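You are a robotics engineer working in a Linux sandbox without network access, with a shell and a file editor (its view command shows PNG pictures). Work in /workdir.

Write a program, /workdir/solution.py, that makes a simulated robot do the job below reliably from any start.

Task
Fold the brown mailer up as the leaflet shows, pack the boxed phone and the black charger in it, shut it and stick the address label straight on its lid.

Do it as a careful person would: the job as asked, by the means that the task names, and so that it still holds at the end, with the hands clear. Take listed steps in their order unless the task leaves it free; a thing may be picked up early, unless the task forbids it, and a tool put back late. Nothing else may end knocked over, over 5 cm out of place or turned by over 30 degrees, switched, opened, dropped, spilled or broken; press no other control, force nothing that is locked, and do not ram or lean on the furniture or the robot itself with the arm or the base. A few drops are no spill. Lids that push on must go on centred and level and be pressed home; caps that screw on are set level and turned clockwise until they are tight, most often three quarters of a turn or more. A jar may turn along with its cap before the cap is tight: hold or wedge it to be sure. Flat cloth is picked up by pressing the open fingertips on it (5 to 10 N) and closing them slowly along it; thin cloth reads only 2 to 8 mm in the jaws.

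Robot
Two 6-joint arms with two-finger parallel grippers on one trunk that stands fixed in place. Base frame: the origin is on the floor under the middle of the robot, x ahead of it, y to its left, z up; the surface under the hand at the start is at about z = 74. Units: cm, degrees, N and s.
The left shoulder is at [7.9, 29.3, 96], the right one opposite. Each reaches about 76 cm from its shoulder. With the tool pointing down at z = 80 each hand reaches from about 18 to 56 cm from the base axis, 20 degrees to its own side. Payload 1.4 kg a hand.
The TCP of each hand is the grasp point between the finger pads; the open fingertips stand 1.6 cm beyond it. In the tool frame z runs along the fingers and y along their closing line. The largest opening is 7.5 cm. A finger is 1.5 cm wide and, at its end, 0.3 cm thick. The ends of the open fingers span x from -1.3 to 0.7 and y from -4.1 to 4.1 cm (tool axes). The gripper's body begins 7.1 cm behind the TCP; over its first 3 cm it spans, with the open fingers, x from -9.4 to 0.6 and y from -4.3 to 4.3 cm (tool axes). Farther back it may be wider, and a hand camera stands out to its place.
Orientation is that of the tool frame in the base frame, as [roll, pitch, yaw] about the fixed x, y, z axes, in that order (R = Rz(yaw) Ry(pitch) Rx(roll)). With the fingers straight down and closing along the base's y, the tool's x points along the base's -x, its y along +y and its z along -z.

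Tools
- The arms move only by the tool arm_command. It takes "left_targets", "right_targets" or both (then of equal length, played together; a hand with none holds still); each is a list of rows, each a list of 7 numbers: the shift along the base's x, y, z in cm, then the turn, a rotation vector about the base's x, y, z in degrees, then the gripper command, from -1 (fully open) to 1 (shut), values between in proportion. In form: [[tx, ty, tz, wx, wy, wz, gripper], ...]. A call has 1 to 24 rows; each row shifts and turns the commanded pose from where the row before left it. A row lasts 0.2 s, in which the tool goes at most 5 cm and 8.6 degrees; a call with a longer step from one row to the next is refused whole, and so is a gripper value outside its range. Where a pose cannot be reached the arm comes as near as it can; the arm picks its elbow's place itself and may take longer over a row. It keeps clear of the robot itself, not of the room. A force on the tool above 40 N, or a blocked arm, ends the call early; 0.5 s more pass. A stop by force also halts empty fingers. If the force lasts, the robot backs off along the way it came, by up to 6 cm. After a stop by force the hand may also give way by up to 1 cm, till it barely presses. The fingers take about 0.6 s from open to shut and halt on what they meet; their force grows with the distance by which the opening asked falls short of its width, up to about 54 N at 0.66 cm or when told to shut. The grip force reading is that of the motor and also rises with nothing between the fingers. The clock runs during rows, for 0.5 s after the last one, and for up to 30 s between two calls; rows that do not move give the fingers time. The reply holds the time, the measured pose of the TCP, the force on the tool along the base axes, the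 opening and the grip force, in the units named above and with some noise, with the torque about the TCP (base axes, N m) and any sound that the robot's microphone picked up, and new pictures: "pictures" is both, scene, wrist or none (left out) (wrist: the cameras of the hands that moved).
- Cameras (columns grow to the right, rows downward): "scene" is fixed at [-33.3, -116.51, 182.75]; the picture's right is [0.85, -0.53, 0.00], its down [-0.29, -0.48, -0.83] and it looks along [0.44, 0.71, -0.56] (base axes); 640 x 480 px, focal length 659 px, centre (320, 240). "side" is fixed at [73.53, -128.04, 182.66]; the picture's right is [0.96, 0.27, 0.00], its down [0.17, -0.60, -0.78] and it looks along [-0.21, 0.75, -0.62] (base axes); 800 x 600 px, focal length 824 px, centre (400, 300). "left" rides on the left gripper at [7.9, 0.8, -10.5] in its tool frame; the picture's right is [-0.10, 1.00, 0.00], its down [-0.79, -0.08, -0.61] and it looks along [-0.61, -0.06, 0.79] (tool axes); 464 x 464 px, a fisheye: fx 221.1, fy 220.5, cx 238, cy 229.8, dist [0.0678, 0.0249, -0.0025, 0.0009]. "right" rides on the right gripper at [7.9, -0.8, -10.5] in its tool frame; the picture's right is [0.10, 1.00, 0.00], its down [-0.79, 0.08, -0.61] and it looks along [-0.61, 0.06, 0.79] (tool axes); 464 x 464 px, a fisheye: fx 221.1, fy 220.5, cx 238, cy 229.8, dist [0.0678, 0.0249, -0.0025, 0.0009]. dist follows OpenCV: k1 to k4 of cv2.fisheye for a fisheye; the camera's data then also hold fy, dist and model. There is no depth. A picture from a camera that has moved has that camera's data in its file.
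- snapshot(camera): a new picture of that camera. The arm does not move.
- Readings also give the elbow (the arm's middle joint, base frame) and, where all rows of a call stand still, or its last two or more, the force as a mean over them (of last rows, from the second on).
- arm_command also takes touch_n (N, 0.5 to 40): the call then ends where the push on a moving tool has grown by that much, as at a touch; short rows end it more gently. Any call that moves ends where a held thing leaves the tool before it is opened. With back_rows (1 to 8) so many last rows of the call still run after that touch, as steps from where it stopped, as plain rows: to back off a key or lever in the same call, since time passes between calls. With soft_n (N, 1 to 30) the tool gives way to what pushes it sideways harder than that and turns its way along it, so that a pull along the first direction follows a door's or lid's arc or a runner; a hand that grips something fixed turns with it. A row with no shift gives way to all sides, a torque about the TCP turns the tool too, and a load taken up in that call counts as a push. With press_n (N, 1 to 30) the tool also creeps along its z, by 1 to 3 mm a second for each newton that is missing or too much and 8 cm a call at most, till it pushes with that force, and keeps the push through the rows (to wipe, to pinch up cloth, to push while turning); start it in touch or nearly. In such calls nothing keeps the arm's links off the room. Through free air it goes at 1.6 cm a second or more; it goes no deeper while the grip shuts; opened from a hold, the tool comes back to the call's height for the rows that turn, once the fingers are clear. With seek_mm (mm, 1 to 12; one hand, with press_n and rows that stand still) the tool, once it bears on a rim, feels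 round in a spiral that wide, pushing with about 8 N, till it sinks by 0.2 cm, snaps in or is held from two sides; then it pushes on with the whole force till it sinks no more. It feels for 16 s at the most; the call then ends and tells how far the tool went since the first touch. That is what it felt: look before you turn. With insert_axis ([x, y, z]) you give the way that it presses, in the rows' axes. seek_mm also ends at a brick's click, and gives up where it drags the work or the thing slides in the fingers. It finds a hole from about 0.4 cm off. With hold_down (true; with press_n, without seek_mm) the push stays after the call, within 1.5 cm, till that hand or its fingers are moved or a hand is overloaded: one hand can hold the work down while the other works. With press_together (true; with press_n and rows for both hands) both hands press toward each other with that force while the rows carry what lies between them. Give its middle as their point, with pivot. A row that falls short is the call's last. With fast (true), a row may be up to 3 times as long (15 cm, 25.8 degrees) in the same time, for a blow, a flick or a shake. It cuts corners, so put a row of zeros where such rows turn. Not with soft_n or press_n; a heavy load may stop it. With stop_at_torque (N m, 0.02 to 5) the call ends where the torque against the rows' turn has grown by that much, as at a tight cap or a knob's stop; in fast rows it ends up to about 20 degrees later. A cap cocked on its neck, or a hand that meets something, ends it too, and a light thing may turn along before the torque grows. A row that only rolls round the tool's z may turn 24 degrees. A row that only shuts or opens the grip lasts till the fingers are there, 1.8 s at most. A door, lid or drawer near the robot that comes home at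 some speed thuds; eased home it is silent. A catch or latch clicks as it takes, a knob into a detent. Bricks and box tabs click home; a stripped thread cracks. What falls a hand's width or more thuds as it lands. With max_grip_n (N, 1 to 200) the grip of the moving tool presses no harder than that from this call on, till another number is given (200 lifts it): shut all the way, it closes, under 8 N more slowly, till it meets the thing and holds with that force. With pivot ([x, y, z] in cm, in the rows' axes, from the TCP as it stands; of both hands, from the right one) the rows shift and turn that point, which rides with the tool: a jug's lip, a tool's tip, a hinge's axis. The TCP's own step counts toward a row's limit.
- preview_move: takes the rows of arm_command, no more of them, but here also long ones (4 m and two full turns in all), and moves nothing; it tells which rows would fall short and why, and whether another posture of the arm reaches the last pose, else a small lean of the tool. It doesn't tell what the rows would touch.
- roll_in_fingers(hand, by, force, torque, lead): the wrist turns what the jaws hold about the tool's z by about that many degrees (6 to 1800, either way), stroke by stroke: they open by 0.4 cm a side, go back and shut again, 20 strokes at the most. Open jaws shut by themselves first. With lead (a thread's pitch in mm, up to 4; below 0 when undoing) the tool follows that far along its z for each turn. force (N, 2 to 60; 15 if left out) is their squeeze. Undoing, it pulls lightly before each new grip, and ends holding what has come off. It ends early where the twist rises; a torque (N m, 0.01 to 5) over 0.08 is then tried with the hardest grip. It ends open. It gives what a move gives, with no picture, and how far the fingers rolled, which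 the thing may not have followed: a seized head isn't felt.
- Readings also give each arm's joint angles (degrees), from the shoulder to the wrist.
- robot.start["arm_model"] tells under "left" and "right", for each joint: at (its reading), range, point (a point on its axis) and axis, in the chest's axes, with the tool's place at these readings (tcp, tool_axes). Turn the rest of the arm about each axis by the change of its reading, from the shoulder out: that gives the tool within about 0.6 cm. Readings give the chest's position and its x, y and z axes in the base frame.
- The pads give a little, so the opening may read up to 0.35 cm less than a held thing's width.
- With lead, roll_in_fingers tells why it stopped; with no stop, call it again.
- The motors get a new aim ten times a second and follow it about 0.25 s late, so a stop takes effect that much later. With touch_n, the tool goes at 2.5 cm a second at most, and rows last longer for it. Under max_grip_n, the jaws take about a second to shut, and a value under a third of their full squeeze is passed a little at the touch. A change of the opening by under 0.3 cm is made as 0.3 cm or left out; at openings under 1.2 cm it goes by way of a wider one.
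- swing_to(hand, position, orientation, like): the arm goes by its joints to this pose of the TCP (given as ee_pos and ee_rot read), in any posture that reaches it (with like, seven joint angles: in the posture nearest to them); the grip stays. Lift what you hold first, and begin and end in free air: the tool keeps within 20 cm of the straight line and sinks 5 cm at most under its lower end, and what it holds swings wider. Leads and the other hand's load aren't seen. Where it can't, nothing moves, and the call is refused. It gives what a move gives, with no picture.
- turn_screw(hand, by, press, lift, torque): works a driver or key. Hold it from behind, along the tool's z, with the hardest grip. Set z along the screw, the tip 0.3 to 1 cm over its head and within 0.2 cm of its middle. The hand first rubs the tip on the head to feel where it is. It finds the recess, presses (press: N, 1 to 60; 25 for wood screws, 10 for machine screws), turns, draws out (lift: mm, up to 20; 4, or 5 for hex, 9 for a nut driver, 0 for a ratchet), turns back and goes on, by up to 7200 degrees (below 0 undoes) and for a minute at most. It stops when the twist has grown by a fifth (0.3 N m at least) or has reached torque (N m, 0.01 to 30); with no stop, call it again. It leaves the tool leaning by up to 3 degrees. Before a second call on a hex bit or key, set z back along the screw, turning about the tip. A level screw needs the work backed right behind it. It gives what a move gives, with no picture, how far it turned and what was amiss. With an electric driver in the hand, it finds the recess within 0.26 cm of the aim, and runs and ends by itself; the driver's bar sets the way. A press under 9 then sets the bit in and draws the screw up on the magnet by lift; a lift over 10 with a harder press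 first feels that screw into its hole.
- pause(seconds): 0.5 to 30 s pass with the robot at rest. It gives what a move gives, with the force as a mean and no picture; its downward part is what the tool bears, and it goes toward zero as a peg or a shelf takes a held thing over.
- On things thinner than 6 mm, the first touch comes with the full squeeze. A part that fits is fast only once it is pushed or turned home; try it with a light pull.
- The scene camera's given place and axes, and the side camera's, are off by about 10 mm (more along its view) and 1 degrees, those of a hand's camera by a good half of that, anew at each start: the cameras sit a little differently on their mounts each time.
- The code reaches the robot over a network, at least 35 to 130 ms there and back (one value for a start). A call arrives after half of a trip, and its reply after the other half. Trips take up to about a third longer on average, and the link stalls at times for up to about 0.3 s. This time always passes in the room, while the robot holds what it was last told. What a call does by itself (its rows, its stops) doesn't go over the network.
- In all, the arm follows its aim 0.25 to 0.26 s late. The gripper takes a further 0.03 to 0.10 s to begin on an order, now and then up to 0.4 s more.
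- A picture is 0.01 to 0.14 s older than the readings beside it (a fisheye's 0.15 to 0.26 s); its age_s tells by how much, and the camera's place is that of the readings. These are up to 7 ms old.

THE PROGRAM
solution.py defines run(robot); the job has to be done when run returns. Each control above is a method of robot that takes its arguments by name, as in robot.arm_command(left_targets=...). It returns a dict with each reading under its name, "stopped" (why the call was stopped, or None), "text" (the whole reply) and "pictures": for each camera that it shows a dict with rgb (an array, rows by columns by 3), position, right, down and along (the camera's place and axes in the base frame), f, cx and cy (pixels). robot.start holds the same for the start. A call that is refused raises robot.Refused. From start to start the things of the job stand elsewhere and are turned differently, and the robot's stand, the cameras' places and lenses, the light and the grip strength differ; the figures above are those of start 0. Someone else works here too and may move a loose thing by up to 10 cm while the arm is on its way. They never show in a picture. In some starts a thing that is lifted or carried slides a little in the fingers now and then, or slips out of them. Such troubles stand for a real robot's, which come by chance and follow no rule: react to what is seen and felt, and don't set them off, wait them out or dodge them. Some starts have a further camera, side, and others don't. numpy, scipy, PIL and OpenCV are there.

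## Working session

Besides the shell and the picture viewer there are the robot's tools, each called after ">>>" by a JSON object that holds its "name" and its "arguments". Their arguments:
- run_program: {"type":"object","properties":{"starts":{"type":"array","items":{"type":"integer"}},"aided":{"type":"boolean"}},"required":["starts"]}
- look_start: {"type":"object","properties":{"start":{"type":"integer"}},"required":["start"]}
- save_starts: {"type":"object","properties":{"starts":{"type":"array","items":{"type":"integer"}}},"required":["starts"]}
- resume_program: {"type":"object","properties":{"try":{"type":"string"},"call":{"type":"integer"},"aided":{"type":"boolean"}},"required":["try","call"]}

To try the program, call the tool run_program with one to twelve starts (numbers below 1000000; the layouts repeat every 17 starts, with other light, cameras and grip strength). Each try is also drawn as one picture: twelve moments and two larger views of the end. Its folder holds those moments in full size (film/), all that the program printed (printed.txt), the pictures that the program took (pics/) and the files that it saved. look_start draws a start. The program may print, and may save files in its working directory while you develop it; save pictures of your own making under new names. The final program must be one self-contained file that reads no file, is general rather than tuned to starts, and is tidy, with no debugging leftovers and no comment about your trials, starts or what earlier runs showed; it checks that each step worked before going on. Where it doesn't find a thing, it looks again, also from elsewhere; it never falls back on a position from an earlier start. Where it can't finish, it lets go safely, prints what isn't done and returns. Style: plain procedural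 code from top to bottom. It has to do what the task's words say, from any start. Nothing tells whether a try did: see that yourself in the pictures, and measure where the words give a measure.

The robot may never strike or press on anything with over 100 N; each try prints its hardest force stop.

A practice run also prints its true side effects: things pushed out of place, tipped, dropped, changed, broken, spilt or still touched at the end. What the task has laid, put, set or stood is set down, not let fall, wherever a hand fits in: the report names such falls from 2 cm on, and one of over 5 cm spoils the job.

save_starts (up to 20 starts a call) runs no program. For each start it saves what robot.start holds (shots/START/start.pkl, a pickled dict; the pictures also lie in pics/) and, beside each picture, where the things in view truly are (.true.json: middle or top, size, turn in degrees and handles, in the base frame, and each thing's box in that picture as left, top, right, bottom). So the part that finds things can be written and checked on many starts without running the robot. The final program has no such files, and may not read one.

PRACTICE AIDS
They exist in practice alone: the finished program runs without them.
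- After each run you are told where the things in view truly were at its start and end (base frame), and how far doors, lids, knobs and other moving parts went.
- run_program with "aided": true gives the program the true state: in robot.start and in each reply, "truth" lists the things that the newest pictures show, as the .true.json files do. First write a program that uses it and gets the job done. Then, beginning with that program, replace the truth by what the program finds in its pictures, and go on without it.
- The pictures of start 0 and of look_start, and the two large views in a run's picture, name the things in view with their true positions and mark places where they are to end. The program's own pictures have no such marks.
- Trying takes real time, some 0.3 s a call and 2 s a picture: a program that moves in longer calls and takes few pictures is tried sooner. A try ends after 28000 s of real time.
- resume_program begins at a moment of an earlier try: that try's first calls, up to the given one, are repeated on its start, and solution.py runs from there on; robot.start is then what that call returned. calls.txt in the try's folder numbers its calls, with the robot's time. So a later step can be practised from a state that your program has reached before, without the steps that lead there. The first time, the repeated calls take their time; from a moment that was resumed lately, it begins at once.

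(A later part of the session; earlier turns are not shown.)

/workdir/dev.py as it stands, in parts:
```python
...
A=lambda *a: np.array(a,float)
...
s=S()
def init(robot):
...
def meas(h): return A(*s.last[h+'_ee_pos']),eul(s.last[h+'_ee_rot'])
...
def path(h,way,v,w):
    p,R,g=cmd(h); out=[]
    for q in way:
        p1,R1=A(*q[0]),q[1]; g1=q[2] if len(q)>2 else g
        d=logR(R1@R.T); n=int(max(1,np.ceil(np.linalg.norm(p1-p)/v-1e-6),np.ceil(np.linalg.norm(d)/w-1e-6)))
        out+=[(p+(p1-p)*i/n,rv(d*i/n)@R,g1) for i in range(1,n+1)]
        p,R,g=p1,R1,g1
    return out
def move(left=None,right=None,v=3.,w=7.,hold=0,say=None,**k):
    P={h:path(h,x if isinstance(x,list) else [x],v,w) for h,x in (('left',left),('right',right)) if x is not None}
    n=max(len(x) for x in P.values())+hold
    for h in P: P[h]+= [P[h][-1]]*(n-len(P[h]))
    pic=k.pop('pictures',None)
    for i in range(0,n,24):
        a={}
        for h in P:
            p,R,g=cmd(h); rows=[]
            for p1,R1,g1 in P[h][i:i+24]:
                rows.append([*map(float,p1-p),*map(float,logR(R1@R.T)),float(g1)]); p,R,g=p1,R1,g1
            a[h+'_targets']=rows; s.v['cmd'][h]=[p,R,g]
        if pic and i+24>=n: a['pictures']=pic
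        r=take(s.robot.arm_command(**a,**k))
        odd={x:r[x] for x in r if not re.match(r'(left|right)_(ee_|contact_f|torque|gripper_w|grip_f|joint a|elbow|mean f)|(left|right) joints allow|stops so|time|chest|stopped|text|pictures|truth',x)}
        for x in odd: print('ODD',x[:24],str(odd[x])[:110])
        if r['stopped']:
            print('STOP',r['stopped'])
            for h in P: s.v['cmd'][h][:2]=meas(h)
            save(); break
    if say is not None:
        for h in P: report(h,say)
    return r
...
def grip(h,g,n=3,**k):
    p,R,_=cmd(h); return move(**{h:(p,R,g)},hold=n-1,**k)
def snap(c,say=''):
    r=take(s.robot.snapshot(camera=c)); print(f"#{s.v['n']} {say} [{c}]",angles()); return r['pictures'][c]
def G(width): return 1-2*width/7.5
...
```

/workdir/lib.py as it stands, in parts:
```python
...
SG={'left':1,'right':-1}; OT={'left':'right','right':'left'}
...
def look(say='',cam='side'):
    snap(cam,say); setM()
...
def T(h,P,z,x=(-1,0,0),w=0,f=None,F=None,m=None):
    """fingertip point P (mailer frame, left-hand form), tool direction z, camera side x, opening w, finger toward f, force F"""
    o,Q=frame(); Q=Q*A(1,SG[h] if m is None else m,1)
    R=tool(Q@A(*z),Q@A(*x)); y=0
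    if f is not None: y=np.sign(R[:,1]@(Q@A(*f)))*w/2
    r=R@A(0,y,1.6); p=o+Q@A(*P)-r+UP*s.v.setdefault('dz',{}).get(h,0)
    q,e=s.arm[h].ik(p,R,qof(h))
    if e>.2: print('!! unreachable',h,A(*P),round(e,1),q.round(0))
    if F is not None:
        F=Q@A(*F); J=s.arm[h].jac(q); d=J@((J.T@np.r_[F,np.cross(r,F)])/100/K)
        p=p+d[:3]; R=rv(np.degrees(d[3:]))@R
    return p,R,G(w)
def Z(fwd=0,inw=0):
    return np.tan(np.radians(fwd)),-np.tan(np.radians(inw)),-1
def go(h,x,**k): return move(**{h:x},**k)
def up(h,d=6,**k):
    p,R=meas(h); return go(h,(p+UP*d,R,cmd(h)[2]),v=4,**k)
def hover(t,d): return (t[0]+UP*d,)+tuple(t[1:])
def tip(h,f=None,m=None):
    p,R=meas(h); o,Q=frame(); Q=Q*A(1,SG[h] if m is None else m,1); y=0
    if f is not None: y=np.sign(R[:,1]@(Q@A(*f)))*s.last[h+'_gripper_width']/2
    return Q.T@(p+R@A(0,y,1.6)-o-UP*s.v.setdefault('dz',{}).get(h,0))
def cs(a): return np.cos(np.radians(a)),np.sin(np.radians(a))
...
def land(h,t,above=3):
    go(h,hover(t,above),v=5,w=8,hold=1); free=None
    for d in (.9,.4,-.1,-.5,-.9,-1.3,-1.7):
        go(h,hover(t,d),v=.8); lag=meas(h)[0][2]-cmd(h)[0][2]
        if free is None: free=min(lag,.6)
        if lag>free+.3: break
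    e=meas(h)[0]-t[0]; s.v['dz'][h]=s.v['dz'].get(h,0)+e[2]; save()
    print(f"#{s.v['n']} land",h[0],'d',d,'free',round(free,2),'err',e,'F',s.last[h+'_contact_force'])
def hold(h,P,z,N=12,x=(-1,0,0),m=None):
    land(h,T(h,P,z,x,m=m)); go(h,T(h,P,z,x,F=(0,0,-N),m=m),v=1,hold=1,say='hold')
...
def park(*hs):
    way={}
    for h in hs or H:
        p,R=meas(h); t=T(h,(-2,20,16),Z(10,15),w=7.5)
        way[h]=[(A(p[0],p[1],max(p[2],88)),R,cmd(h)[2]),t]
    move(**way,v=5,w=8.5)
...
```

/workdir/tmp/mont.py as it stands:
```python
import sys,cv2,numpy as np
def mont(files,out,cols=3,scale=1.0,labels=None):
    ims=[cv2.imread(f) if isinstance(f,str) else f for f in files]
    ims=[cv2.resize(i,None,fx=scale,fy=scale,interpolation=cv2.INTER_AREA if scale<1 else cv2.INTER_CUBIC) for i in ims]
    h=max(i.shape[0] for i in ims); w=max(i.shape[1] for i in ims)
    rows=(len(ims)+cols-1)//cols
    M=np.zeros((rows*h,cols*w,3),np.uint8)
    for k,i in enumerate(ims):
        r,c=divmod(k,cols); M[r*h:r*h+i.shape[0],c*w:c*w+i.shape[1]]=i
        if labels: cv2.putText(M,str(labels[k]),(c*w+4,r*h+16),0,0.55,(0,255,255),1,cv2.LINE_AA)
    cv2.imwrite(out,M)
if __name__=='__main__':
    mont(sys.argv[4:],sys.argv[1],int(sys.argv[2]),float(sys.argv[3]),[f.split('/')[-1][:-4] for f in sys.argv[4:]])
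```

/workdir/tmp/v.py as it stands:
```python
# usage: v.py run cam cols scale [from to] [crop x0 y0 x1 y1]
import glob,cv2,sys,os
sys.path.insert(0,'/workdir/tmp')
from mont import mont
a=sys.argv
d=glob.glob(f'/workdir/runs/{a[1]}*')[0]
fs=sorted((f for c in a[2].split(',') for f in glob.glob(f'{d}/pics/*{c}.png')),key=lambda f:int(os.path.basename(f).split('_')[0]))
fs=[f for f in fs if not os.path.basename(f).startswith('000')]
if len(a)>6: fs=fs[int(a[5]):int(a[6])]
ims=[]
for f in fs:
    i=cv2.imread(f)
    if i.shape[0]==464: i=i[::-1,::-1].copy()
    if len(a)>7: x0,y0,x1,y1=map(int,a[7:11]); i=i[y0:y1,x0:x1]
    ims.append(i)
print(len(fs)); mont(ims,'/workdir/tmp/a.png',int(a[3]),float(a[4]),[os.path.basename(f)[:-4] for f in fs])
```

>>> {"name": "run_program", "arguments": {"starts": [0], "aided": true}}

```text
start 0: the program ran to its end; ended at 37 s after 128 calls; force stops 0; side effects: none; picture: runs/025_start0/film.png
truly, at the start (base frame, cm): brown mailer middle [36.8, 4.6, 74.1], turned -67.0 degrees; boxed phone middle [41.8, -31.6, 74.8], turned -22.0 degrees; brown mailer inside top [37.1, 4.8, 74.3], turned -67.0 degrees; black charger middle [25.6, -16.5, 75.0], turned -101.0 degrees; address label middle [35.1, 44.9, 81.5], turned -98.0 degrees; brown mailer left outer wall middle [31.7, 16.7, 74.1], turned to -0.0 degrees (shut 90.0, open 0.0); brown mailer right front ear middle [33.5, -9.6, 74.1], turned to -0.0 degrees (shut 90.0, open 0.0); brown mailer left back ear middle [40.0, 18.9, 74.1], turned to 0.0 degrees (shut 90.0, open 0.0); brown mailer left wall top middle [30.3, 20.0, 74.1], turned to 0.0 degrees (shut 90.0, open 0.0); brown mailer left inner wall middle [29.0, 23.3, 74.1], turned to 0.0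 degrees (shut 90.0, open 0.0); brown mailer left front ear middle [24.3, 12.3, 74.1], turned to -0.0 degrees (shut 90.0, open 0.0); brown mailer back wall middle [44.8, 8.0, 74.1], turned to -0.0 degrees (shut 90.0, open 0.0); brown mailer right outer wall middle [41.8, -7.4, 74.1], turned to -0.0 degrees (shut 90.0, open 0.0); brown mailer right wall top middle [43.2, -10.8, 74.1], turned to 0.0 degrees (shut 90.0, open 0.0); brown mailer left lid wing middle [48.3, 21.5, 74.1], turned to 0.0 degrees (shut 90.0, open 0.0); brown mailer right inner wall middle [44.6, -14.0, 74.1], turned to 0.0 degrees (shut 90.0, open 0.0)
truly, at the end (base frame, cm): brown mailer middle [36.8, 4.6, 74.1], turned -67.0 degrees; boxed phone middle [41.8, -31.6, 74.8], turned -22.0 degrees; brown mailer inside top [37.1, 4.8, 74.3], turned -67.0 degrees; black charger middle [25.6, -16.5, 75.0], turned -101.0 degrees; address label middle [35.1, 44.9, 81.5], turned -98.0 degrees; brown mailer left back ear middle [40.0, 18.9, 74.1], turned to 0.0 degrees (shut 90.0, open 0.0); brown mailer left outer wall middle [31.7, 16.7, 74.1], turned to -0.0 degrees (shut 90.0, open 0.0); brown mailer left wall top middle [30.3, 20.0, 74.1], turned to 0.0 degrees (shut 90.0, open 0.0); brown mailer back wall middle [44.8, 8.0, 74.1], turned to -0.0 degrees (shut 90.0, open 0.0); brown mailer left lid wing middle [48.3, 21.5, 74.1], turned to 0.0 degrees (shut 90.0, open 0.0); brown mailer left inner wall middle [29.0, 23.3, 74.1], turned to 0.0 degrees (shut 90.0, open 0.0); brown mailer left front ear middle [24.3, 12.3, 74.1], turned to -0.0 degrees (shut 90.0, open 0.0); brown mailer lid middle [52.6, 11.3, 74.1], turned to -0.0 degrees (shut 90.0, open 0.0); brown mailer front wall middle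 [28.8, 1.3, 74.1], turned to 0.0 degrees (shut 90.0, open 0.0); brown mailer right back ear middle [49.2, -3.0, 74.1], turned to 0.0 degrees (shut 90.0, open 0.0); brown mailer tuck flap middle [60.1, 14.4, 74.1], turned to -0.0 degrees (shut 90.0, open 0.0)
truly, parts that move: brown mailer left outer wall turns from 90 (shut) to 0 (open) degrees: -0 at the start, -0 to -0 on the way, -0 at the end; brown mailer right front ear turns from 90 (shut) to 0 (open) degrees: -0 at the start, -0 to -0 on the way, -0 at the end; brown mailer left back ear turns from 90 (shut) to 0 (open) degrees: 0 at the start, 0 to 0 on the way, 0 at the end; brown mailer left wall top turns from 90 (shut) to 0 (open) degrees: 0 at the start, 0 to 0 on the way, 0 at the end; brown mailer left inner wall turns from 90 (shut) to 0 (open) degrees: 0 at the start, 0 to 0 on the way, 0 at the end; brown mailer left front ear turns from 90 (shut) to 0 (open) degrees: -0 at the start, -0 to -0 on the way, -0 at the end; brown mailer back wall turns from 90 (shut) to 0 (open) degrees: -0 at the start, -0 to -0 on the way, -0 at the end; brown mailer right outer wall turns from 90 (shut) to 0 (open) degrees: -0 at the start, -0 to -0 on the way, -0 at the end
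def 0 0 ['16body', '16body', '16body', '16body', '19body', '20body']
def 12 15 ['28body', '28body', '28body', '28body', '28body', '28body']
def 25 15 ['31body', '31body', '31body', '31body', '31body', '31body']
def -15 15 ['15body', '15body', '15body', '15body', '15body', '15body']
def 25 0 ['31body', '31body', '31body', '31body', '31body', '31body']
def 0 35 ['26body', '26body', '26body', '26body', '26body', '26body']
def 40 0 ['32body', '32body', '32body', '32body', '32body', '32body']
out 0 0 ['20body', '20body', '20body', '20body', '20body', '20body']
out 12 15 ['22body', '22body', '22body', '22body', '22body', '22body']
out 25 15 ['25body', '25body', '25body', '25body', '25body', '26der)']
out -15 15 ['17body', '17body', '17body', '17body', '17body', '17body']
out 25 0 ['24body', '24body', '24body', '24body', '24body', '25der)']
out 0 35 ['20body', '20body', '20body', '20body', '20body', '20der)']
out 40 0 ['29body', '29body', '29body', '29body', '29body', '31der)']
in 0 0 ['37der)', '37der)', '34der)', '23der)', '20body', '20body']
in 12 15 ['37der)', '37der)', '29der)', '22body', '22body', '22body']
in 25 15 ['37der)', '37der)', '31der)', '25der)', '26der)', '24body']
in -15 15 ['37der)', '35der)', '22der)', '18body', '18body', '18body']
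in 25 0 ['37der)', '37der)', '37der)', '29der)', '25der)', '25der)']
in 0 35 ['37der)', '34der)', '20body', '20body', '20body', '20body']
in 40 0 ['37der)', '37der)', '37der)', '30der)', '31der)', '31der)']
```

```bash
cd /workdir
cat > solution.py <<'E'
import sys; sys.path.insert(0,'/workdir')
from lib import *
def front_start(h):
    hold(OT[h],(-1.5,4,.3),Z(10,25),N=11)
    F=8
    E=lambda r,z,a,F=None,w=5,fw=-12:T(h,(-8.6,9.53+r,z),Z(fw,a),w=w,f=O,F=F)
    land(h,E(6.5,0,15)); go(h,E(6.5,0,15,(0,0,-4)),v=1,hold=1,say='down')
    go(h,[E(5.07,0,15,(0,-2,-4)),E(5.07,0,15,(0,-F,-3))],v=1,hold=1,say='push'); print(tip(h,O))
    way=[]
    for a in np.linspace(0,50,5)[1:]:
        c,n=cs(a); way.append(E(5.07*c,5.07*n+.7,15-a*.4,(0,-F*c,-F*n*.7)))
    go(h,way,v=5,w=8.5,say='lift'); print(tip(h,O)); snap('side','lifted')
    go(h,[E(7,5,20),E(6.3,1,20)],v=3); snap('side','rest')
    way=[E(6.3,0,20,(0,0,-3)),E(4,0,20,(0,-3,-2)),E(3.3,1.0,20,(0,-2,0))]
    for a,r in ((40,3.3),(60,2.8),(75,2.4)):
        c,n=cs(a); way.append(E(r*c+.15,r*n+.15,20-a*.07,(0,-1.5*n,1.5*c),fw=-12+a*.16))
    go(h,way,v=1.5,hold=1,say='up'); print(tip(h,O)); snap('side','ear up')
    c,n=cs(75)
    def W(a,w=0,f=None):
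        Q=Ry(a); P=A(-5.42,0,.15)+Q@A(-3.6,9.53+2.2*c,2.2*n)
        return T(h,P,Q@A(*Z(0,15)),x=Q@A(-1,0,0),w=w,f=f)
    go(h,[W(0,w,O) for w in (4,3,2,1)],hold=1,max_grip_n=25); go(h,W(0),hold=4,say='pinch'); snap('side')
    for a in (18,36):
        go(h,W(a),hold=1,say=f'{a}'); snap('side')
    grip(h,G(4),n=3,max_grip_n=200); up(h,6); snap('side','released')
def run(robot):
    init(robot); park()
    front_start('left')
E
```

```text
(no output)
```

>>> {"name": "resume_program", "arguments": {"try": "014_start0", "call": 36, "aided": true}}

```text
start 0: the program ran to its end; ended at 85 s after 32 calls; force stops 0; side effects: parcel is still touched; picture: runs/026_start0/film.png
truly, at the start (base frame, cm): brown mailer middle [36.8, 4.6, 74.1], turned -67.0 degrees; boxed phone middle [41.8, -31.6, 74.8], turned -22.0 degrees; brown mailer inside top [37.1, 4.8, 74.3], turned -67.0 degrees; black charger middle [25.6, -16.5, 75.0], turned -101.0 degrees; address label middle [35.1, 44.9, 81.5], turned -98.0 degrees; brown mailer left outer wall middle [31.7, 16.7, 74.1], turned to -0.0 degrees (shut 90.0, open 0.0); brown mailer right front ear middle [33.5, -9.6, 74.1], turned to -0.0 degrees (shut 90.0, open 0.0); brown mailer left back ear middle [40.0, 18.9, 74.1], turned to 0.0 degrees (shut 90.0, open 0.0); brown mailer left wall top middle [30.3, 20.0, 74.1], turned to 0.0 degrees (shut 90.0, open 0.0); brown mailer left inner wall middle [29.0, 23.3, 74.1], turned to 0.0 degrees (shut 90.0, open 0.0); brown mailer left front ear middle [24.3, 12.3, 74.1], turned to -0.0 degrees (shut 90.0, open 0.0); brown mailer back wall middle [44.8, 8.0, 74.1], turned to -0.0 degrees (shut 90.0, open 0.0); brown mailer right outer wall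 middle [41.8, -7.4, 74.1], turned to -0.0 degrees (shut 90.0, open 0.0); brown mailer right wall top middle [43.2, -10.8, 74.1], turned to 0.0 degrees (shut 90.0, open 0.0); brown mailer left lid wing middle [48.3, 21.5, 74.1], turned to 0.0 degrees (shut 90.0, open 0.0); brown mailer right inner wall middle [44.6, -14.0, 74.1], turned to 0.0 degrees (shut 90.0, open 0.0)
truly, at the end (base frame, cm): brown mailer middle [36.9, 4.0, 74.1], turned -83.0 degrees; boxed phone middle [41.8, -31.6, 74.8], turned -22.0 degrees; brown mailer inside top [37.3, 4.1, 74.3], turned -83.0 degrees; black charger middle [25.6, -16.5, 75.0], turned -101.0 degrees; address label middle [35.1, 44.9, 81.5], turned -98.0 degrees; brown mailer right outer wall middle [38.5, -9.0, 74.2], turned to 0.1 degrees (shut 90.0, open 0.0); brown mailer left front ear middle [27.6, 14.3, 76.4], turned to 40.8 degrees (shut 90.0, open 0.0); brown mailer front wall middle [28.5, 3.0, 74.9], turned to 13.8 degrees (shut 90.0, open 0.0); brown mailer right front ear middle [29.9, -8.8, 74.9], turned to 0.0 degrees (shut 90.0, open 0.0); brown mailer right back ear middle [46.5, -4.4, 76.5], turned to 91.7 degrees (shut 90.0, open 0.0); brown mailer back wall middle [45.5, 5.0, 74.1], turned to 0.0 degrees (shut 90.0, open 0.0); brown mailer right wall top middle [38.9, -12.6, 74.2], turned to 0.4 degrees (shut 90.0, open 0.0); brown mailer left outer wall middle [35.4, 17.0, 74.1], turned to 0.0 degrees (shut 90.0, open 0.0); brown mailer left wall top middle [35.0, 20.6, 74.2], turned to 0.3 degrees (shut 90.0, open 0.0); brown mailer right inner wall middle [39.3, -16.1, 74.2], turned to -0.0 degrees (shut 90.0, open 0.0); brown mailer left inner wall middle [34.6, 24.1, 74.2], turned to -0.0 degrees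 (shut 90.0, open 0.0)
truly, parts that move: brown mailer left outer wall turns from 90 (shut) to 0 (open) degrees: -0 at the start, -0 to -0 on the way, 0 at the end; brown mailer right front ear turns from 90 (shut) to 0 (open) degrees: -0 at the start, -0 to -0 on the way, 0 at the end; brown mailer left back ear turns from 90 (shut) to 0 (open) degrees: 0 at the start, 0 to 91.3 on the way, 91.2 at the end; brown mailer left wall top turns from 90 (shut) to 0 (open) degrees: 0 at the start, 0 to 0.4 on the way, 0.3 at the end; brown mailer left inner wall turns from 90 (shut) to 0 (open) degrees: 0 at the start, 0 to 0 on the way, -0 at the end; brown mailer left front ear turns from 90 (shut) to 0 (open) degrees: -0 at the start, -0 to 75.6 on the way, 40.8 at the end; brown mailer back wall turns from 90 (shut) to 0 (open) degrees: -0 at the start, -0 to -0 on the way, 0 at the end; brown mailer right outer wall turns from 90 (shut) to 0 (open) degrees: -0 at the start, -0 to 0.1 on the way, 0.1 at the end
resumed 50.9 50.8
#44 land r d -1.3 free 0.6 err [ 0.36  0.23 -0.08] F [-0.7, 0.0, 3.7]
#45 hold r lag [2.37 2.9  3.63] [ 8. -4.  0.] F [-0. -0. 13.] w 0.0 
#50 land l d -0.5 free 0.22 err [ 0.42 -0.08  0.2 ] F [-0.5, 1.5, 6.3]
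#51 down l lag [ 0.27 -0.31  0.55] [-0.  0.  0.] F [ 1. -0.  6.] w 4.99 
#52 push l lag [-1.17  2.64 -0.39] [ 7.  2. -0.] F [-3.  8.  5.] w 5.04 
[-8.11 14.36  0.05]
#53 lift l lag [-1.02  1.53  0.59] [ 4.  2. -1.] F [-3.  5.  2.] w 5.02 
[-8.39 11.76  4.46]
#54 lifted [side] M=(36.8, 4.0, 74.1, -82.0, 0) bw=0 fw=0 lfe=60 liw=0 low=0 lwt=0 rbe=92 rfe=0 riw=0 row=0 rwt=0
#56 rest [side] M=(36.8, 4.0, 74.1, -82.0, 0) bw=0 fw=0 lfe=27 liw=0 low=0 lwt=0 rbe=92 rfe=0 riw=0 row=0 rwt=0
#57 up l lag [ 0.04  0.49 -0.36] [2. 0. 0.] F [ 3.  2. -0.] w 5.02 
[-8.23 10.05  2.42]
#58 ear up [side] M=(36.8, 4.0, 74.1, -82.0, 0) bw=0 fw=0 lfe=76 liw=0 low=0 lwt=0 rbe=92 rfe=0 riw=0 row=0 rwt=0
#60 pinch l lag [-0.05 -0.18 -0.2 ] [1. 1. 1.] F [ 1. -0.  0.] w 0.23 
#61  [side] M=(36.8, 4.0, 74.1, -82.0, 0) bw=0 fw=0 lfe=75 liw=0 low=0 lwt=0 rbe=92 rfe=0 riw=0 row=0 rwt=0
#62 18 l lag [-0.01  0.05 -0.07] [ 1. -1.  0.] F [-3.  2.  0.] w 0.23 
#63  [side] M=(36.9, 4.0, 74.1, -83.0, 0) bw=0 fw=16 lfe=75 liw=0 low=0 lwt=0 rbe=92 rfe=0 riw=0 row=0 rwt=0
#64 36 l lag [ 0.05 -0.01  0.19] [ 1. -0. -0.] F [-4.  1.  1.] w 0.23 
#65  [side] M=(36.9, 4.0, 74.1, -83.0, 0) bw=0 fw=34 lbe=91 lfe=75 liw=0 low=0 lwt=0 rbe=92 rfe=0 row=0 rwt=0
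#68 released [side] M=(36.9, 4.0, 74.1, -83.0, 0) bw=0 fw=14 lfe=41 liw=0 low=0 lwt=0 rbe=92 rfe=0 riw=0 row=0 rwt=0
```

```bash
cd /workdir; cp solution.py tmp/s026.py; echo 026 > resume_from
cat > solution.py <<'E'
import sys; sys.path.insert(0,'/workdir')
from lib import *
def front_over(h):
    g=OT[h]
    up(g,3); hold(g,(2.4,3,.3),Z(5,28),N=11)
    E=lambda u,z,F=None:T(h,(u,4.5,z+.3),Z(12,20),x=O,F=F)
    p,R=meas(h); go(h,[(p+A(0,3,4),R,G(0)),hover(E(-13.8,.4),9),E(-13.8,.4)],v=4,w=8,hold=1,say='start'); snap('side')
    way=[E(-12,.3),E(-11.7,.4,(1,0,0)),E(-11.05,1.5,(3,0,0)),E(-9.6,3.1,(3,0,1))]
    go(h,way,v=1,hold=1,say='50'); print(tip(h)); snap('side')
    way=[E(-7.7,4.2,(3,0,1)),E(-5.9,4.6,(4,0,0))]
    go(h,way,v=1,hold=1,say='90'); print(tip(h)); snap('side')
    way=[E(-3.5,4.3,(4,0,-2)),E(-1.7,2.7,(2,0,-5)),E(-1,.7,(0,0,-7)),E(-1,.6,(0,0,-12))]
    go(h,way,v=1,hold=1,say='flat'); print(tip(h)); snap('side')
    go(h,[E(-1,.7),E(-2,3),E(-4,5),E(-7.5,6),E(-9,9)],v=2); snap('side','released')
    up(g,9); park(); look('end')
def run(robot):
    init(robot); d=s.v['dz']; look(); s.v['dz']=d; s.v['dz']['right']=0
    front_over('left')
E
```

```text
(no output)
```

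>>> {"name": "resume_program", "arguments": {"try": "026_start0", "call": 68, "aided": true}}

```text
start 0: the program ran to its end; ended at 114 s after 23 calls; force stops 0; side effects: none; picture: runs/027_start0/film.png
truly, at the start (base frame, cm): brown mailer middle [36.8, 4.6, 74.1], turned -67.0 degrees; boxed phone middle [41.8, -31.6, 74.8], turned -22.0 degrees; brown mailer inside top [37.1, 4.8, 74.3], turned -67.0 degrees; black charger middle [25.6, -16.5, 75.0], turned -101.0 degrees; address label middle [35.1, 44.9, 81.5], turned -98.0 degrees; brown mailer left outer wall middle [31.7, 16.7, 74.1], turned to -0.0 degrees (shut 90.0, open 0.0); brown mailer right front ear middle [33.5, -9.6, 74.1], turned to -0.0 degrees (shut 90.0, open 0.0); brown mailer left back ear middle [40.0, 18.9, 74.1], turned to 0.0 degrees (shut 90.0, open 0.0); brown mailer left wall top middle [30.3, 20.0, 74.1], turned to 0.0 degrees (shut 90.0, open 0.0); brown mailer left inner wall middle [29.0, 23.3, 74.1], turned to 0.0 degrees (shut 90.0, open 0.0); brown mailer left front ear middle [24.3, 12.3, 74.1], turned to -0.0 degrees (shut 90.0, open 0.0); brown mailer back wall middle [44.8, 8.0, 74.1], turned to -0.0 degrees (shut 90.0, open 0.0); brown mailer right outer wall middle [41.8, -7.4, 74.1], turned to -0.0 degrees (shut 90.0, open 0.0); brown mailer right wall top middle [43.2, -10.8, 74.1], turned to 0.0 degrees (shut 90.0, open 0.0); brown mailer left lid wing middle [48.3, 21.5, 74.1], turned to 0.0 degrees (shut 90.0, open 0.0); brown mailer right inner wall middle [44.6, -14.0, 74.1], turned to 0.0 degrees (shut 90.0, open 0.0)
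truly, at the end (base frame, cm): brown mailer middle [36.7, 3.7, 74.2], turned -83.0 degrees; boxed phone middle [41.8, -31.6, 74.8], turned -22.0 degrees; brown mailer inside top [37.1, 3.8, 74.3], turned -83.0 degrees; black charger middle [25.6, -16.5, 75.0], turned -101.0 degrees; address label middle [35.1, 44.9, 81.5], turned -98.0 degrees; brown mailer right inner wall middle [39.0, -16.4, 74.2], turned to -0.0 degrees (shut 90.0, open 0.0); brown mailer right wall top middle [38.6, -12.9, 74.2], turned to 0.4 degrees (shut 90.0, open 0.0); brown mailer right outer wall middle [38.2, -9.3, 74.2], turned to 0.0 degrees (shut 90.0, open 0.0); brown mailer right front ear middle [29.7, -9.1, 74.9], turned to 0.0 degrees (shut 90.0, open 0.0); brown mailer right back ear middle [46.2, -4.6, 76.5], turned to 91.7 degrees (shut 90.0, open 0.0); brown mailer left inner wall middle [34.3, 23.8, 74.2], turned to -0.0 degrees (shut 90.0, open 0.0); brown mailer left wall top middle [34.7, 20.3, 74.2], turned to 0.3 degrees (shut 90.0, open 0.0); brown mailer left front ear middle [27.3, 14.0, 76.4], turned to 40.7 degrees (shut 90.0, open 0.0); brown mailer left outer wall middle [35.1, 16.7, 74.2], turned to 0.0 degrees (shut 90.0, open 0.0); brown mailer left back ear middle [44.0, 14.1, 76.5], turned to 91.2 degrees (shut 90.0, open 0.0); brown mailer front wall middle [28.2, 2.7, 74.9], turned to 13.6 degrees (shut 90.0, open 0.0)
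truly, parts that move: brown mailer left outer wall turns from 90 (shut) to 0 (open) degrees: -0 at the start, -0 to -0 on the way, 0 at the end; brown mailer right front ear turns from 90 (shut) to 0 (open) degrees: -0 at the start, -0 to -0 on the way, 0 at the end; brown mailer left back ear turns from 90 (shut) to 0 (open) degrees: 0 at the start, 0 to 91.3 on the way, 91.2 at the end; brown mailer left wall top turns from 90 (shut) to 0 (open) degrees: 0 at the start, 0 to 0.4 on the way, 0.3 at the end; brown mailer left inner wall turns from 90 (shut) to 0 (open) degrees: 0 at the start, 0 to 0 on the way, -0 at the end; brown mailer left front ear turns from 90 (shut) to 0 (open) degrees: -0 at the start, -0 to 75.6 on the way, 40.7 at the end; brown mailer back wall turns from 90 (shut) to 0 (open) degrees: -0 at the start, -0 to -0 on the way, -0 at the end; brown mailer right outer wall turns from 90 (shut) to 0 (open) degrees: -0 at the start, -0 to 0.1 on the way, 0 at the end
resumed 84.7 84.6
#68  [side] M=(36.9, 4.0, 74.1, -83.0, 0) bw=0 fw=14 lfe=41 liw=0 low=0 lwt=0 rbe=92 rfe=0 riw=0 row=0 rwt=0
#76 land r d -1.3 free 0.6 err [ 0.24  0.27 -0.15] F [-1.7, -1.1, 3.9]
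#77 hold r lag [1.99 2.82 4.16] [ 8. -3.  0.] F [ 0. -1. 12.] w 0.0 
ODD left hand out of reach,  row 18 (row 18: the arm would meet the robot's body; short by 1.3 cm and 0.0 degrees)
#78 start l lag [ 0.08 -0.5   4.66] [-0.  0.  0.] F [0. 1. 2.] w 0.0 
#79  [side] M=(36.8, 3.9, 74.1, -83.0, 0) bw=0 fw=14 l=0 lbe=91 lfe=41 rbe=92 rfe=0 riw=0 rlw=0 row=0 rwt=0
#80 50 l lag [-0.05 -0.03  4.17] [1. 0. 0.] F [-0. -2. -1.] w 0.0 
[-7.88  3.81  8.4 ]
#81  [side] M=(36.8, 3.9, 74.1, -83.0, 0) bw=0 fw=14 l=0 lbe=91 lfe=41 low=0 rbe=92 rfe=0 rlw=0 row=0 rwt=0
#82 90 l lag [-0.04 -0.1   4.43] [ 0. -0.  0.] F [-1.  2.  0.] w 0.0 
[-3.68  3.87 10.26]
#83  [side] M=(36.8, 3.9, 74.1, -83.0, 0) bw=0 fw=14 l=0 lbe=91 lfe=41 low=0 rbe=92 rfe=0 rlw=0 row=0 rwt=0
#84 flat l lag [ 0.33 -0.43  4.77] [-0. -1. -0.] F [ 0. -1.  1.] w 0.0 
[-4.    6.95  2.41]
#85  [side] M=(36.8, 3.9, 74.1, -83.0, 0) bw=0 fw=14 lbe=91 lfe=41 liw=0 low=0 lwt=0 rbe=92 rfe=0 row=0 rwt=0
#87 released [side] M=(36.8, 3.9, 74.1, -83.0, 0) bw=0 fw=14 l=0 lbe=91 lfe=41 rbe=92 rfe=0 riw=0 rlw=0 row=0 rwt=0
#90 end [side] M=(36.7, 3.7, 74.2, -83.0, 0) fw=14 lbe=91 lfe=41 liw=0 low=0 lwt=0 rbe=92 rfe=0 riw=0 row=0 rwt=0
```

```bash
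cd /workdir; python - <<'E'
import re
s=open('lib.py').read()
s=s.replace("    return p,R,G(w)\ndef Z","    c=p+R@A(7.9,.8*SG[h],-10.5)\n    if c[0]<18.7 and c[2]<86: print('!! camera at body',h,A(*P),c)\n    return p,R,G(w)\ndef Z")
open('lib.py','w').write(s)
s=open('dev.py').read()
s=s.replace("        if r['stopped']:","        if any('out of reach' in x for x in odd): raise SystemExit('short')\n        if r['stopped']:")
s=s.replace("raise SystemExit('short')","raise RuntimeError('short')")
open('dev.py','w').write(s)
E
sed -i 's/Z(12,20),x=O,F=F/Z(12,20),x=(.5,1,0),F=F/' solution.py
```

```text
(no output)
```

>>> {"name": "resume_program", "arguments": {"try": "026_start0", "call": 68, "aided": true}}

```text
start 0: the program crashed; ended at 98 s after 11 calls; force stops 0; side effects: parcel is still touched; picture: runs/028_start0/film.png
truly, at the start (base frame, cm): brown mailer middle [36.8, 4.6, 74.1], turned -67.0 degrees; boxed phone middle [41.8, -31.6, 74.8], turned -22.0 degrees; brown mailer inside top [37.1, 4.8, 74.3], turned -67.0 degrees; black charger middle [25.6, -16.5, 75.0], turned -101.0 degrees; address label middle [35.1, 44.9, 81.5], turned -98.0 degrees; brown mailer left outer wall middle [31.7, 16.7, 74.1], turned to -0.0 degrees (shut 90.0, open 0.0); brown mailer right front ear middle [33.5, -9.6, 74.1], turned to -0.0 degrees (shut 90.0, open 0.0); brown mailer left back ear middle [40.0, 18.9, 74.1], turned to 0.0 degrees (shut 90.0, open 0.0); brown mailer left wall top middle [30.3, 20.0, 74.1], turned to 0.0 degrees (shut 90.0, open 0.0); brown mailer left inner wall middle [29.0, 23.3, 74.1], turned to 0.0 degrees (shut 90.0, open 0.0); brown mailer left front ear middle [24.3, 12.3, 74.1], turned to -0.0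 degrees (shut 90.0, open 0.0); brown mailer back wall middle [44.8, 8.0, 74.1], turned to -0.0 degrees (shut 90.0, open 0.0); brown mailer right outer wall middle [41.8, -7.4, 74.1], turned to -0.0 degrees (shut 90.0, open 0.0); brown mailer right wall top middle [43.2, -10.8, 74.1], turned to 0.0 degrees (shut 90.0, open 0.0); brown mailer left lid wing middle [48.3, 21.5, 74.1], turned to 0.0 degrees (shut 90.0, open 0.0); brown mailer right inner wall middle [44.6, -14.0, 74.1], turned to 0.0 degrees (shut 90.0, open 0.0)
truly, at the end (base frame, cm): brown mailer middle [36.8, 4.0, 74.1], turned -83.0 degrees; boxed phone middle [41.8, -31.6, 74.8], turned -22.0 degrees; brown mailer inside top [37.2, 4.0, 74.3], turned -83.0 degrees; black charger middle [25.6, -16.5, 75.0], turned -101.0 degrees; address label middle [35.1, 44.9, 81.5], turned -98.0 degrees; brown mailer back wall middle [45.4, 5.0, 74.1], turned to 0.0 degrees (shut 90.0, open 0.0); brown mailer right back ear middle [46.4, -4.4, 76.5], turned to 91.7 degrees (shut 90.0, open 0.0); brown mailer right outer wall middle [38.3, -9.1, 74.2], turned to 0.1 degrees (shut 90.0, open 0.0); brown mailer front wall middle [28.4, 3.0, 74.9], turned to 13.7 degrees (shut 90.0, open 0.0); brown mailer left front ear middle [27.5, 14.3, 76.4], turned to 40.8 degrees (shut 90.0, open 0.0); brown mailer right wall top middle [38.8, -12.6, 74.2], turned to 0.4 degrees (shut 90.0, open 0.0); brown mailer right front ear middle [29.8, -8.8, 74.9], turned to 0.0 degrees (shut 90.0, open 0.0); brown mailer left back ear middle [44.2, 14.3, 76.5], turned to 91.2 degrees (shut 90.0, open 0.0); brown mailer lid middle [53.9, 5.9, 74.2], turned to -0.0 degrees (shut 90.0, open 0.0); brown mailer right lid wing middle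 [55.1, -5.1, 74.2], turned to 0.1 degrees (shut 90.0, open 0.0); brown mailer right inner wall middle [39.2, -16.1, 74.2], turned to -0.0 degrees (shut 90.0, open 0.0)
truly, parts that move: brown mailer left outer wall turns from 90 (shut) to 0 (open) degrees: -0 at the start, -0 to -0 on the way, 0 at the end; brown mailer right front ear turns from 90 (shut) to 0 (open) degrees: -0 at the start, -0 to -0 on the way, 0 at the end; brown mailer left back ear turns from 90 (shut) to 0 (open) degrees: 0 at the start, 0 to 91.2 on the way, 91.2 at the end; brown mailer left wall top turns from 90 (shut) to 0 (open) degrees: 0 at the start, 0 to 0.3 on the way, 0.3 at the end; brown mailer left inner wall turns from 90 (shut) to 0 (open) degrees: 0 at the start, 0 to 0 on the way, -0 at the end; brown mailer left front ear turns from 90 (shut) to 0 (open) degrees: -0 at the start, -0 to 40.8 on the way, 40.8 at the end; brown mailer back wall turns from 90 (shut) to 0 (open) degrees: -0 at the start, -0 to -0 on the way, 0 at the end; brown mailer right outer wall turns from 90 (shut) to 0 (open) degrees: -0 at the start, -0 to 0.1 on the way, 0.1 at the end
resumed 84.7 84.6
#68  [side] M=(36.9, 4.0, 74.1, -83.0, 0) bw=0 fw=14 lfe=41 liw=0 low=0 lwt=0 rbe=92 rfe=0 riw=0 row=0 rwt=0
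#76 land r d -1.3 free 0.6 err [ 0.2   0.23 -0.13] F [-0.8, -0.6, 3.1]
#77 hold r lag [1.9  2.84 4.17] [ 8. -3.  0.] F [ 1. -0. 12.] w 0.0 
ODD left hand out of reach,  row 20 (row 20: the arm would meet the robot's body; short by 0.7 cm and 0.0 degrees)
Traceback (most recent call last):
  File "solution.py", line 18, in run
    front_over('left')
    ~~~~~~~~~~^^^^^^^^
  File "solution.py", line 7, in front_over
    p,R=meas(h); go(h,[(p+A(0,3,4),R,G(0)),hover(E(-13.8,.4),9),E(-13.8,.4)],v=4,w=8,hold=1,say='start'); snap('side')
                 ~~^^^^^^^^^^^^^^^^^^^^^^^^^^^^^^^^^^^^^^^^^^^^^^^^^^^^^^^^^^^^^^^^^^^^^^^^^^^^^^^^^^^^^
  File "/workdir/lib.py", line 25, in go
    def go(h,x,**k): return move(**{h:x},**k)
                            ~~~~^^^^^^^^^^^^^
  File "/workdir/dev.py", line 66, in move
    if any('out of reach' in x for x in odd): raise RuntimeError('short')
                                              ^^^^^^^^^^^^^^^^^^^^^^^^^^^
RuntimeError: short
```

```bash
cd /workdir; sed -i 's/Z(12,20),x=(.5,1,0),F=F/Z(12,20),x=O,w=6,f=FR,F=F/; s/tip(h)/tip(h,FR)/g; s/R,G(0))/R,G(6))/' solution.py
```

```text
(no output)
```

>>> {"name": "resume_program", "arguments": {"try": "026_start0", "call": 68, "aided": true}}

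```text
start 0: the program ran to its end; ended at 114 s after 23 calls; force stops 0; side effects: none; picture: runs/029_start0/film.png
truly, at the start (base frame, cm): brown mailer middle [36.8, 4.6, 74.1], turned -67.0 degrees; boxed phone middle [41.8, -31.6, 74.8], turned -22.0 degrees; brown mailer inside top [37.1, 4.8, 74.3], turned -67.0 degrees; black charger middle [25.6, -16.5, 75.0], turned -101.0 degrees; address label middle [35.1, 44.9, 81.5], turned -98.0 degrees; brown mailer left outer wall middle [31.7, 16.7, 74.1], turned to -0.0 degrees (shut 90.0, open 0.0); brown mailer right front ear middle [33.5, -9.6, 74.1], turned to -0.0 degrees (shut 90.0, open 0.0); brown mailer left back ear middle [40.0, 18.9, 74.1], turned to 0.0 degrees (shut 90.0, open 0.0); brown mailer left wall top middle [30.3, 20.0, 74.1], turned to 0.0 degrees (shut 90.0, open 0.0); brown mailer left inner wall middle [29.0, 23.3, 74.1], turned to 0.0 degrees (shut 90.0, open 0.0); brown mailer left front ear middle [24.3, 12.3, 74.1], turned to -0.0 degrees (shut 90.0, open 0.0); brown mailer back wall middle [44.8, 8.0, 74.1], turned to -0.0 degrees (shut 90.0, open 0.0); brown mailer right outer wall middle [41.8, -7.4, 74.1], turned to -0.0 degrees (shut 90.0, open 0.0); brown mailer right wall top middle [43.2, -10.8, 74.1], turned to 0.0 degrees (shut 90.0, open 0.0); brown mailer left lid wing middle [48.3, 21.5, 74.1], turned to 0.0 degrees (shut 90.0, open 0.0); brown mailer right inner wall middle [44.6, -14.0, 74.1], turned to 0.0 degrees (shut 90.0, open 0.0)
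truly, at the end (base frame, cm): brown mailer middle [39.4, 4.4, 74.2], turned -98.0 degrees; boxed phone middle [41.8, -31.6, 74.8], turned -22.0 degrees; brown mailer inside top [39.8, 4.3, 74.3], turned -98.0 degrees; black charger middle [25.6, -16.5, 75.0], turned -101.0 degrees; address label middle [35.1, 44.9, 81.5], turned -98.0 degrees; brown mailer left front ear middle [33.0, 16.7, 76.5], turned to 40.3 degrees (shut 90.0, open 0.0); brown mailer right inner wall middle [36.6, -15.6, 74.2], turned to -0.0 degrees (shut 90.0, open 0.0); brown mailer right wall top middle [37.1, -12.1, 74.2], turned to 0.3 degrees (shut 90.0, open 0.0); brown mailer right outer wall middle [37.6, -8.6, 74.2], turned to 0.0 degrees (shut 90.0, open 0.0); brown mailer left wall top middle [41.6, 20.9, 74.2], turned to 0.2 degrees (shut 90.0, open 0.0); brown mailer left inner wall middle [42.1, 24.4, 74.2], turned to -0.0 degrees (shut 90.0, open 0.0); brown mailer right back ear middle [46.5, -6.1, 76.5], turned to 91.6 degrees (shut 90.0, open 0.0); brown mailer left outer wall middle [41.1, 17.4, 74.2], turned to -0.0 degrees (shut 90.0, open 0.0); brown mailer right front ear middle [29.4, -6.2, 75.0], turned to 0.0 degrees (shut 90.0, open 0.0); brown mailer front wall middle [30.9, 5.5, 75.1], turned to 16.5 degrees (shut 90.0, open 0.0); brown mailer left back ear middle [49.1, 12.6, 76.5], turned to 91.1 degrees (shut 90.0, open 0.0)
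truly, parts that move: brown mailer left outer wall turns from 90 (shut) to 0 (open) degrees: -0 at the start, -0 to 0.3 on the way, -0 at the end; brown mailer right front ear turns from 90 (shut) to 0 (open) degrees: -0 at the start, -0 to -0 on the way, 0 at the end; brown mailer left back ear turns from 90 (shut) to 0 (open) degrees: 0 at the start, 0 to 91.2 on the way, 91.1 at the end; brown mailer left wall top turns from 90 (shut) to 0 (open) degrees: 0 at the start, 0 to 0.3 on the way, 0.2 at the end; brown mailer left inner wall turns from 90 (shut) to 0 (open) degrees: 0 at the start, 0 to 0 on the way, -0 at the end; brown mailer left front ear turns from 90 (shut) to 0 (open) degrees: -0 at the start, -0 to 40.8 on the way, 40.3 at the end; brown mailer back wall turns from 90 (shut) to 0 (open) degrees: -0 at the start, -0 to 1.6 on the way, 0 at the end; brown mailer right outer wall turns from 90 (shut) to 0 (open) degrees: -0 at the start, -0 to 0.3 on the way, 0 at the end
resumed 84.7 84.6
#68  [side] M=(36.9, 4.0, 74.1, -83.0, 0) bw=0 fw=14 lfe=41 liw=0 low=0 lwt=0 rbe=92 rfe=0 riw=0 row=0 rwt=0
#76 land r d -1.3 free 0.6 err [ 0.13  0.22 -0.17] F [-2.5, -1.6, 3.6]
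#77 hold r lag [1.84 2.81 4.2 ] [ 8. -3.  0.] F [-1. -1. 12.] w 0.0 
#78 start l lag [ 0.2  -0.54  0.31] [-0. -0.  0.] F [ 0. -0.  0.] w 6.03 
#79  [side] M=(36.8, 3.9, 74.1, -83.0, 0) bw=0 fw=14 l=0 lbe=91 lfe=41 low=0 rbe=92 rfe=0 rlw=0 row=0 rwt=0
#80 50 l lag [-2.16  1.   -1.65] [ 3.  5. -1.] F [-3. -1. -4.] w 6.06 
[-9.9   5.19  2.64]
#81  [side] M=(37.4, 4.2, 74.2, -87.0, 0) bw=0 fw=30 l=0 lbe=91 lfe=41 low=0 lwt=0 rbe=92 rfe=0 row=0 rwt=0
#82 90 l lag [-3.84  1.81 -1.94] [ 4.  8. -1.] F [-5.  2.  0.] w 6.08 
[-7.33  6.41  4.04]
#83  [side] M=(38.7, 4.6, 74.3, -93.0, 2) bw=2 fw=39 l=0 lbe=91 lfe=40 low=0 lwt=0 rbe=92 rfe=0 row=0 rwt=0
#84 flat l lag [-3.21 -0.07  1.8 ] [ 1.  7. -0.] F [-12.   2.  22.] w 6.08 
[-7.17  7.55  0.09]
#85  [side] M=(39.9, 4.7, 74.1, -98.0, 0) bw=0 fw=9 l=0 lbe=91 lfe=40 low=0 lwt=0 rbe=92 rfe=0 row=0 rwt=0
#87 released [side] M=(39.9, 4.7, 74.1, -98.0, 0) bw=0 fw=16 l=0 lbe=91 lfe=40 rbe=92 rfe=0 riw=0 rlw=0 row=0 rwt=0
#90 end [side] M=(39.4, 4.4, 74.2, -98.0, 0) fw=16 lbe=91 lfe=40 liw=0 low=0 lwt=0 rbe=92 rfe=0 riw=0 row=0 rwt=0
```

```bash
cd /workdir; python tmp/v.py 029 side 3 2.2 -6 -2 280 150 520 400 ; ls runs/029_start0/pics | grep png | tail -8
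```

```text
4
085_side.png
086_side.png
099_side.png
101_side.png
103_side.png
106_side.png
108_side.png
112_side.png
```

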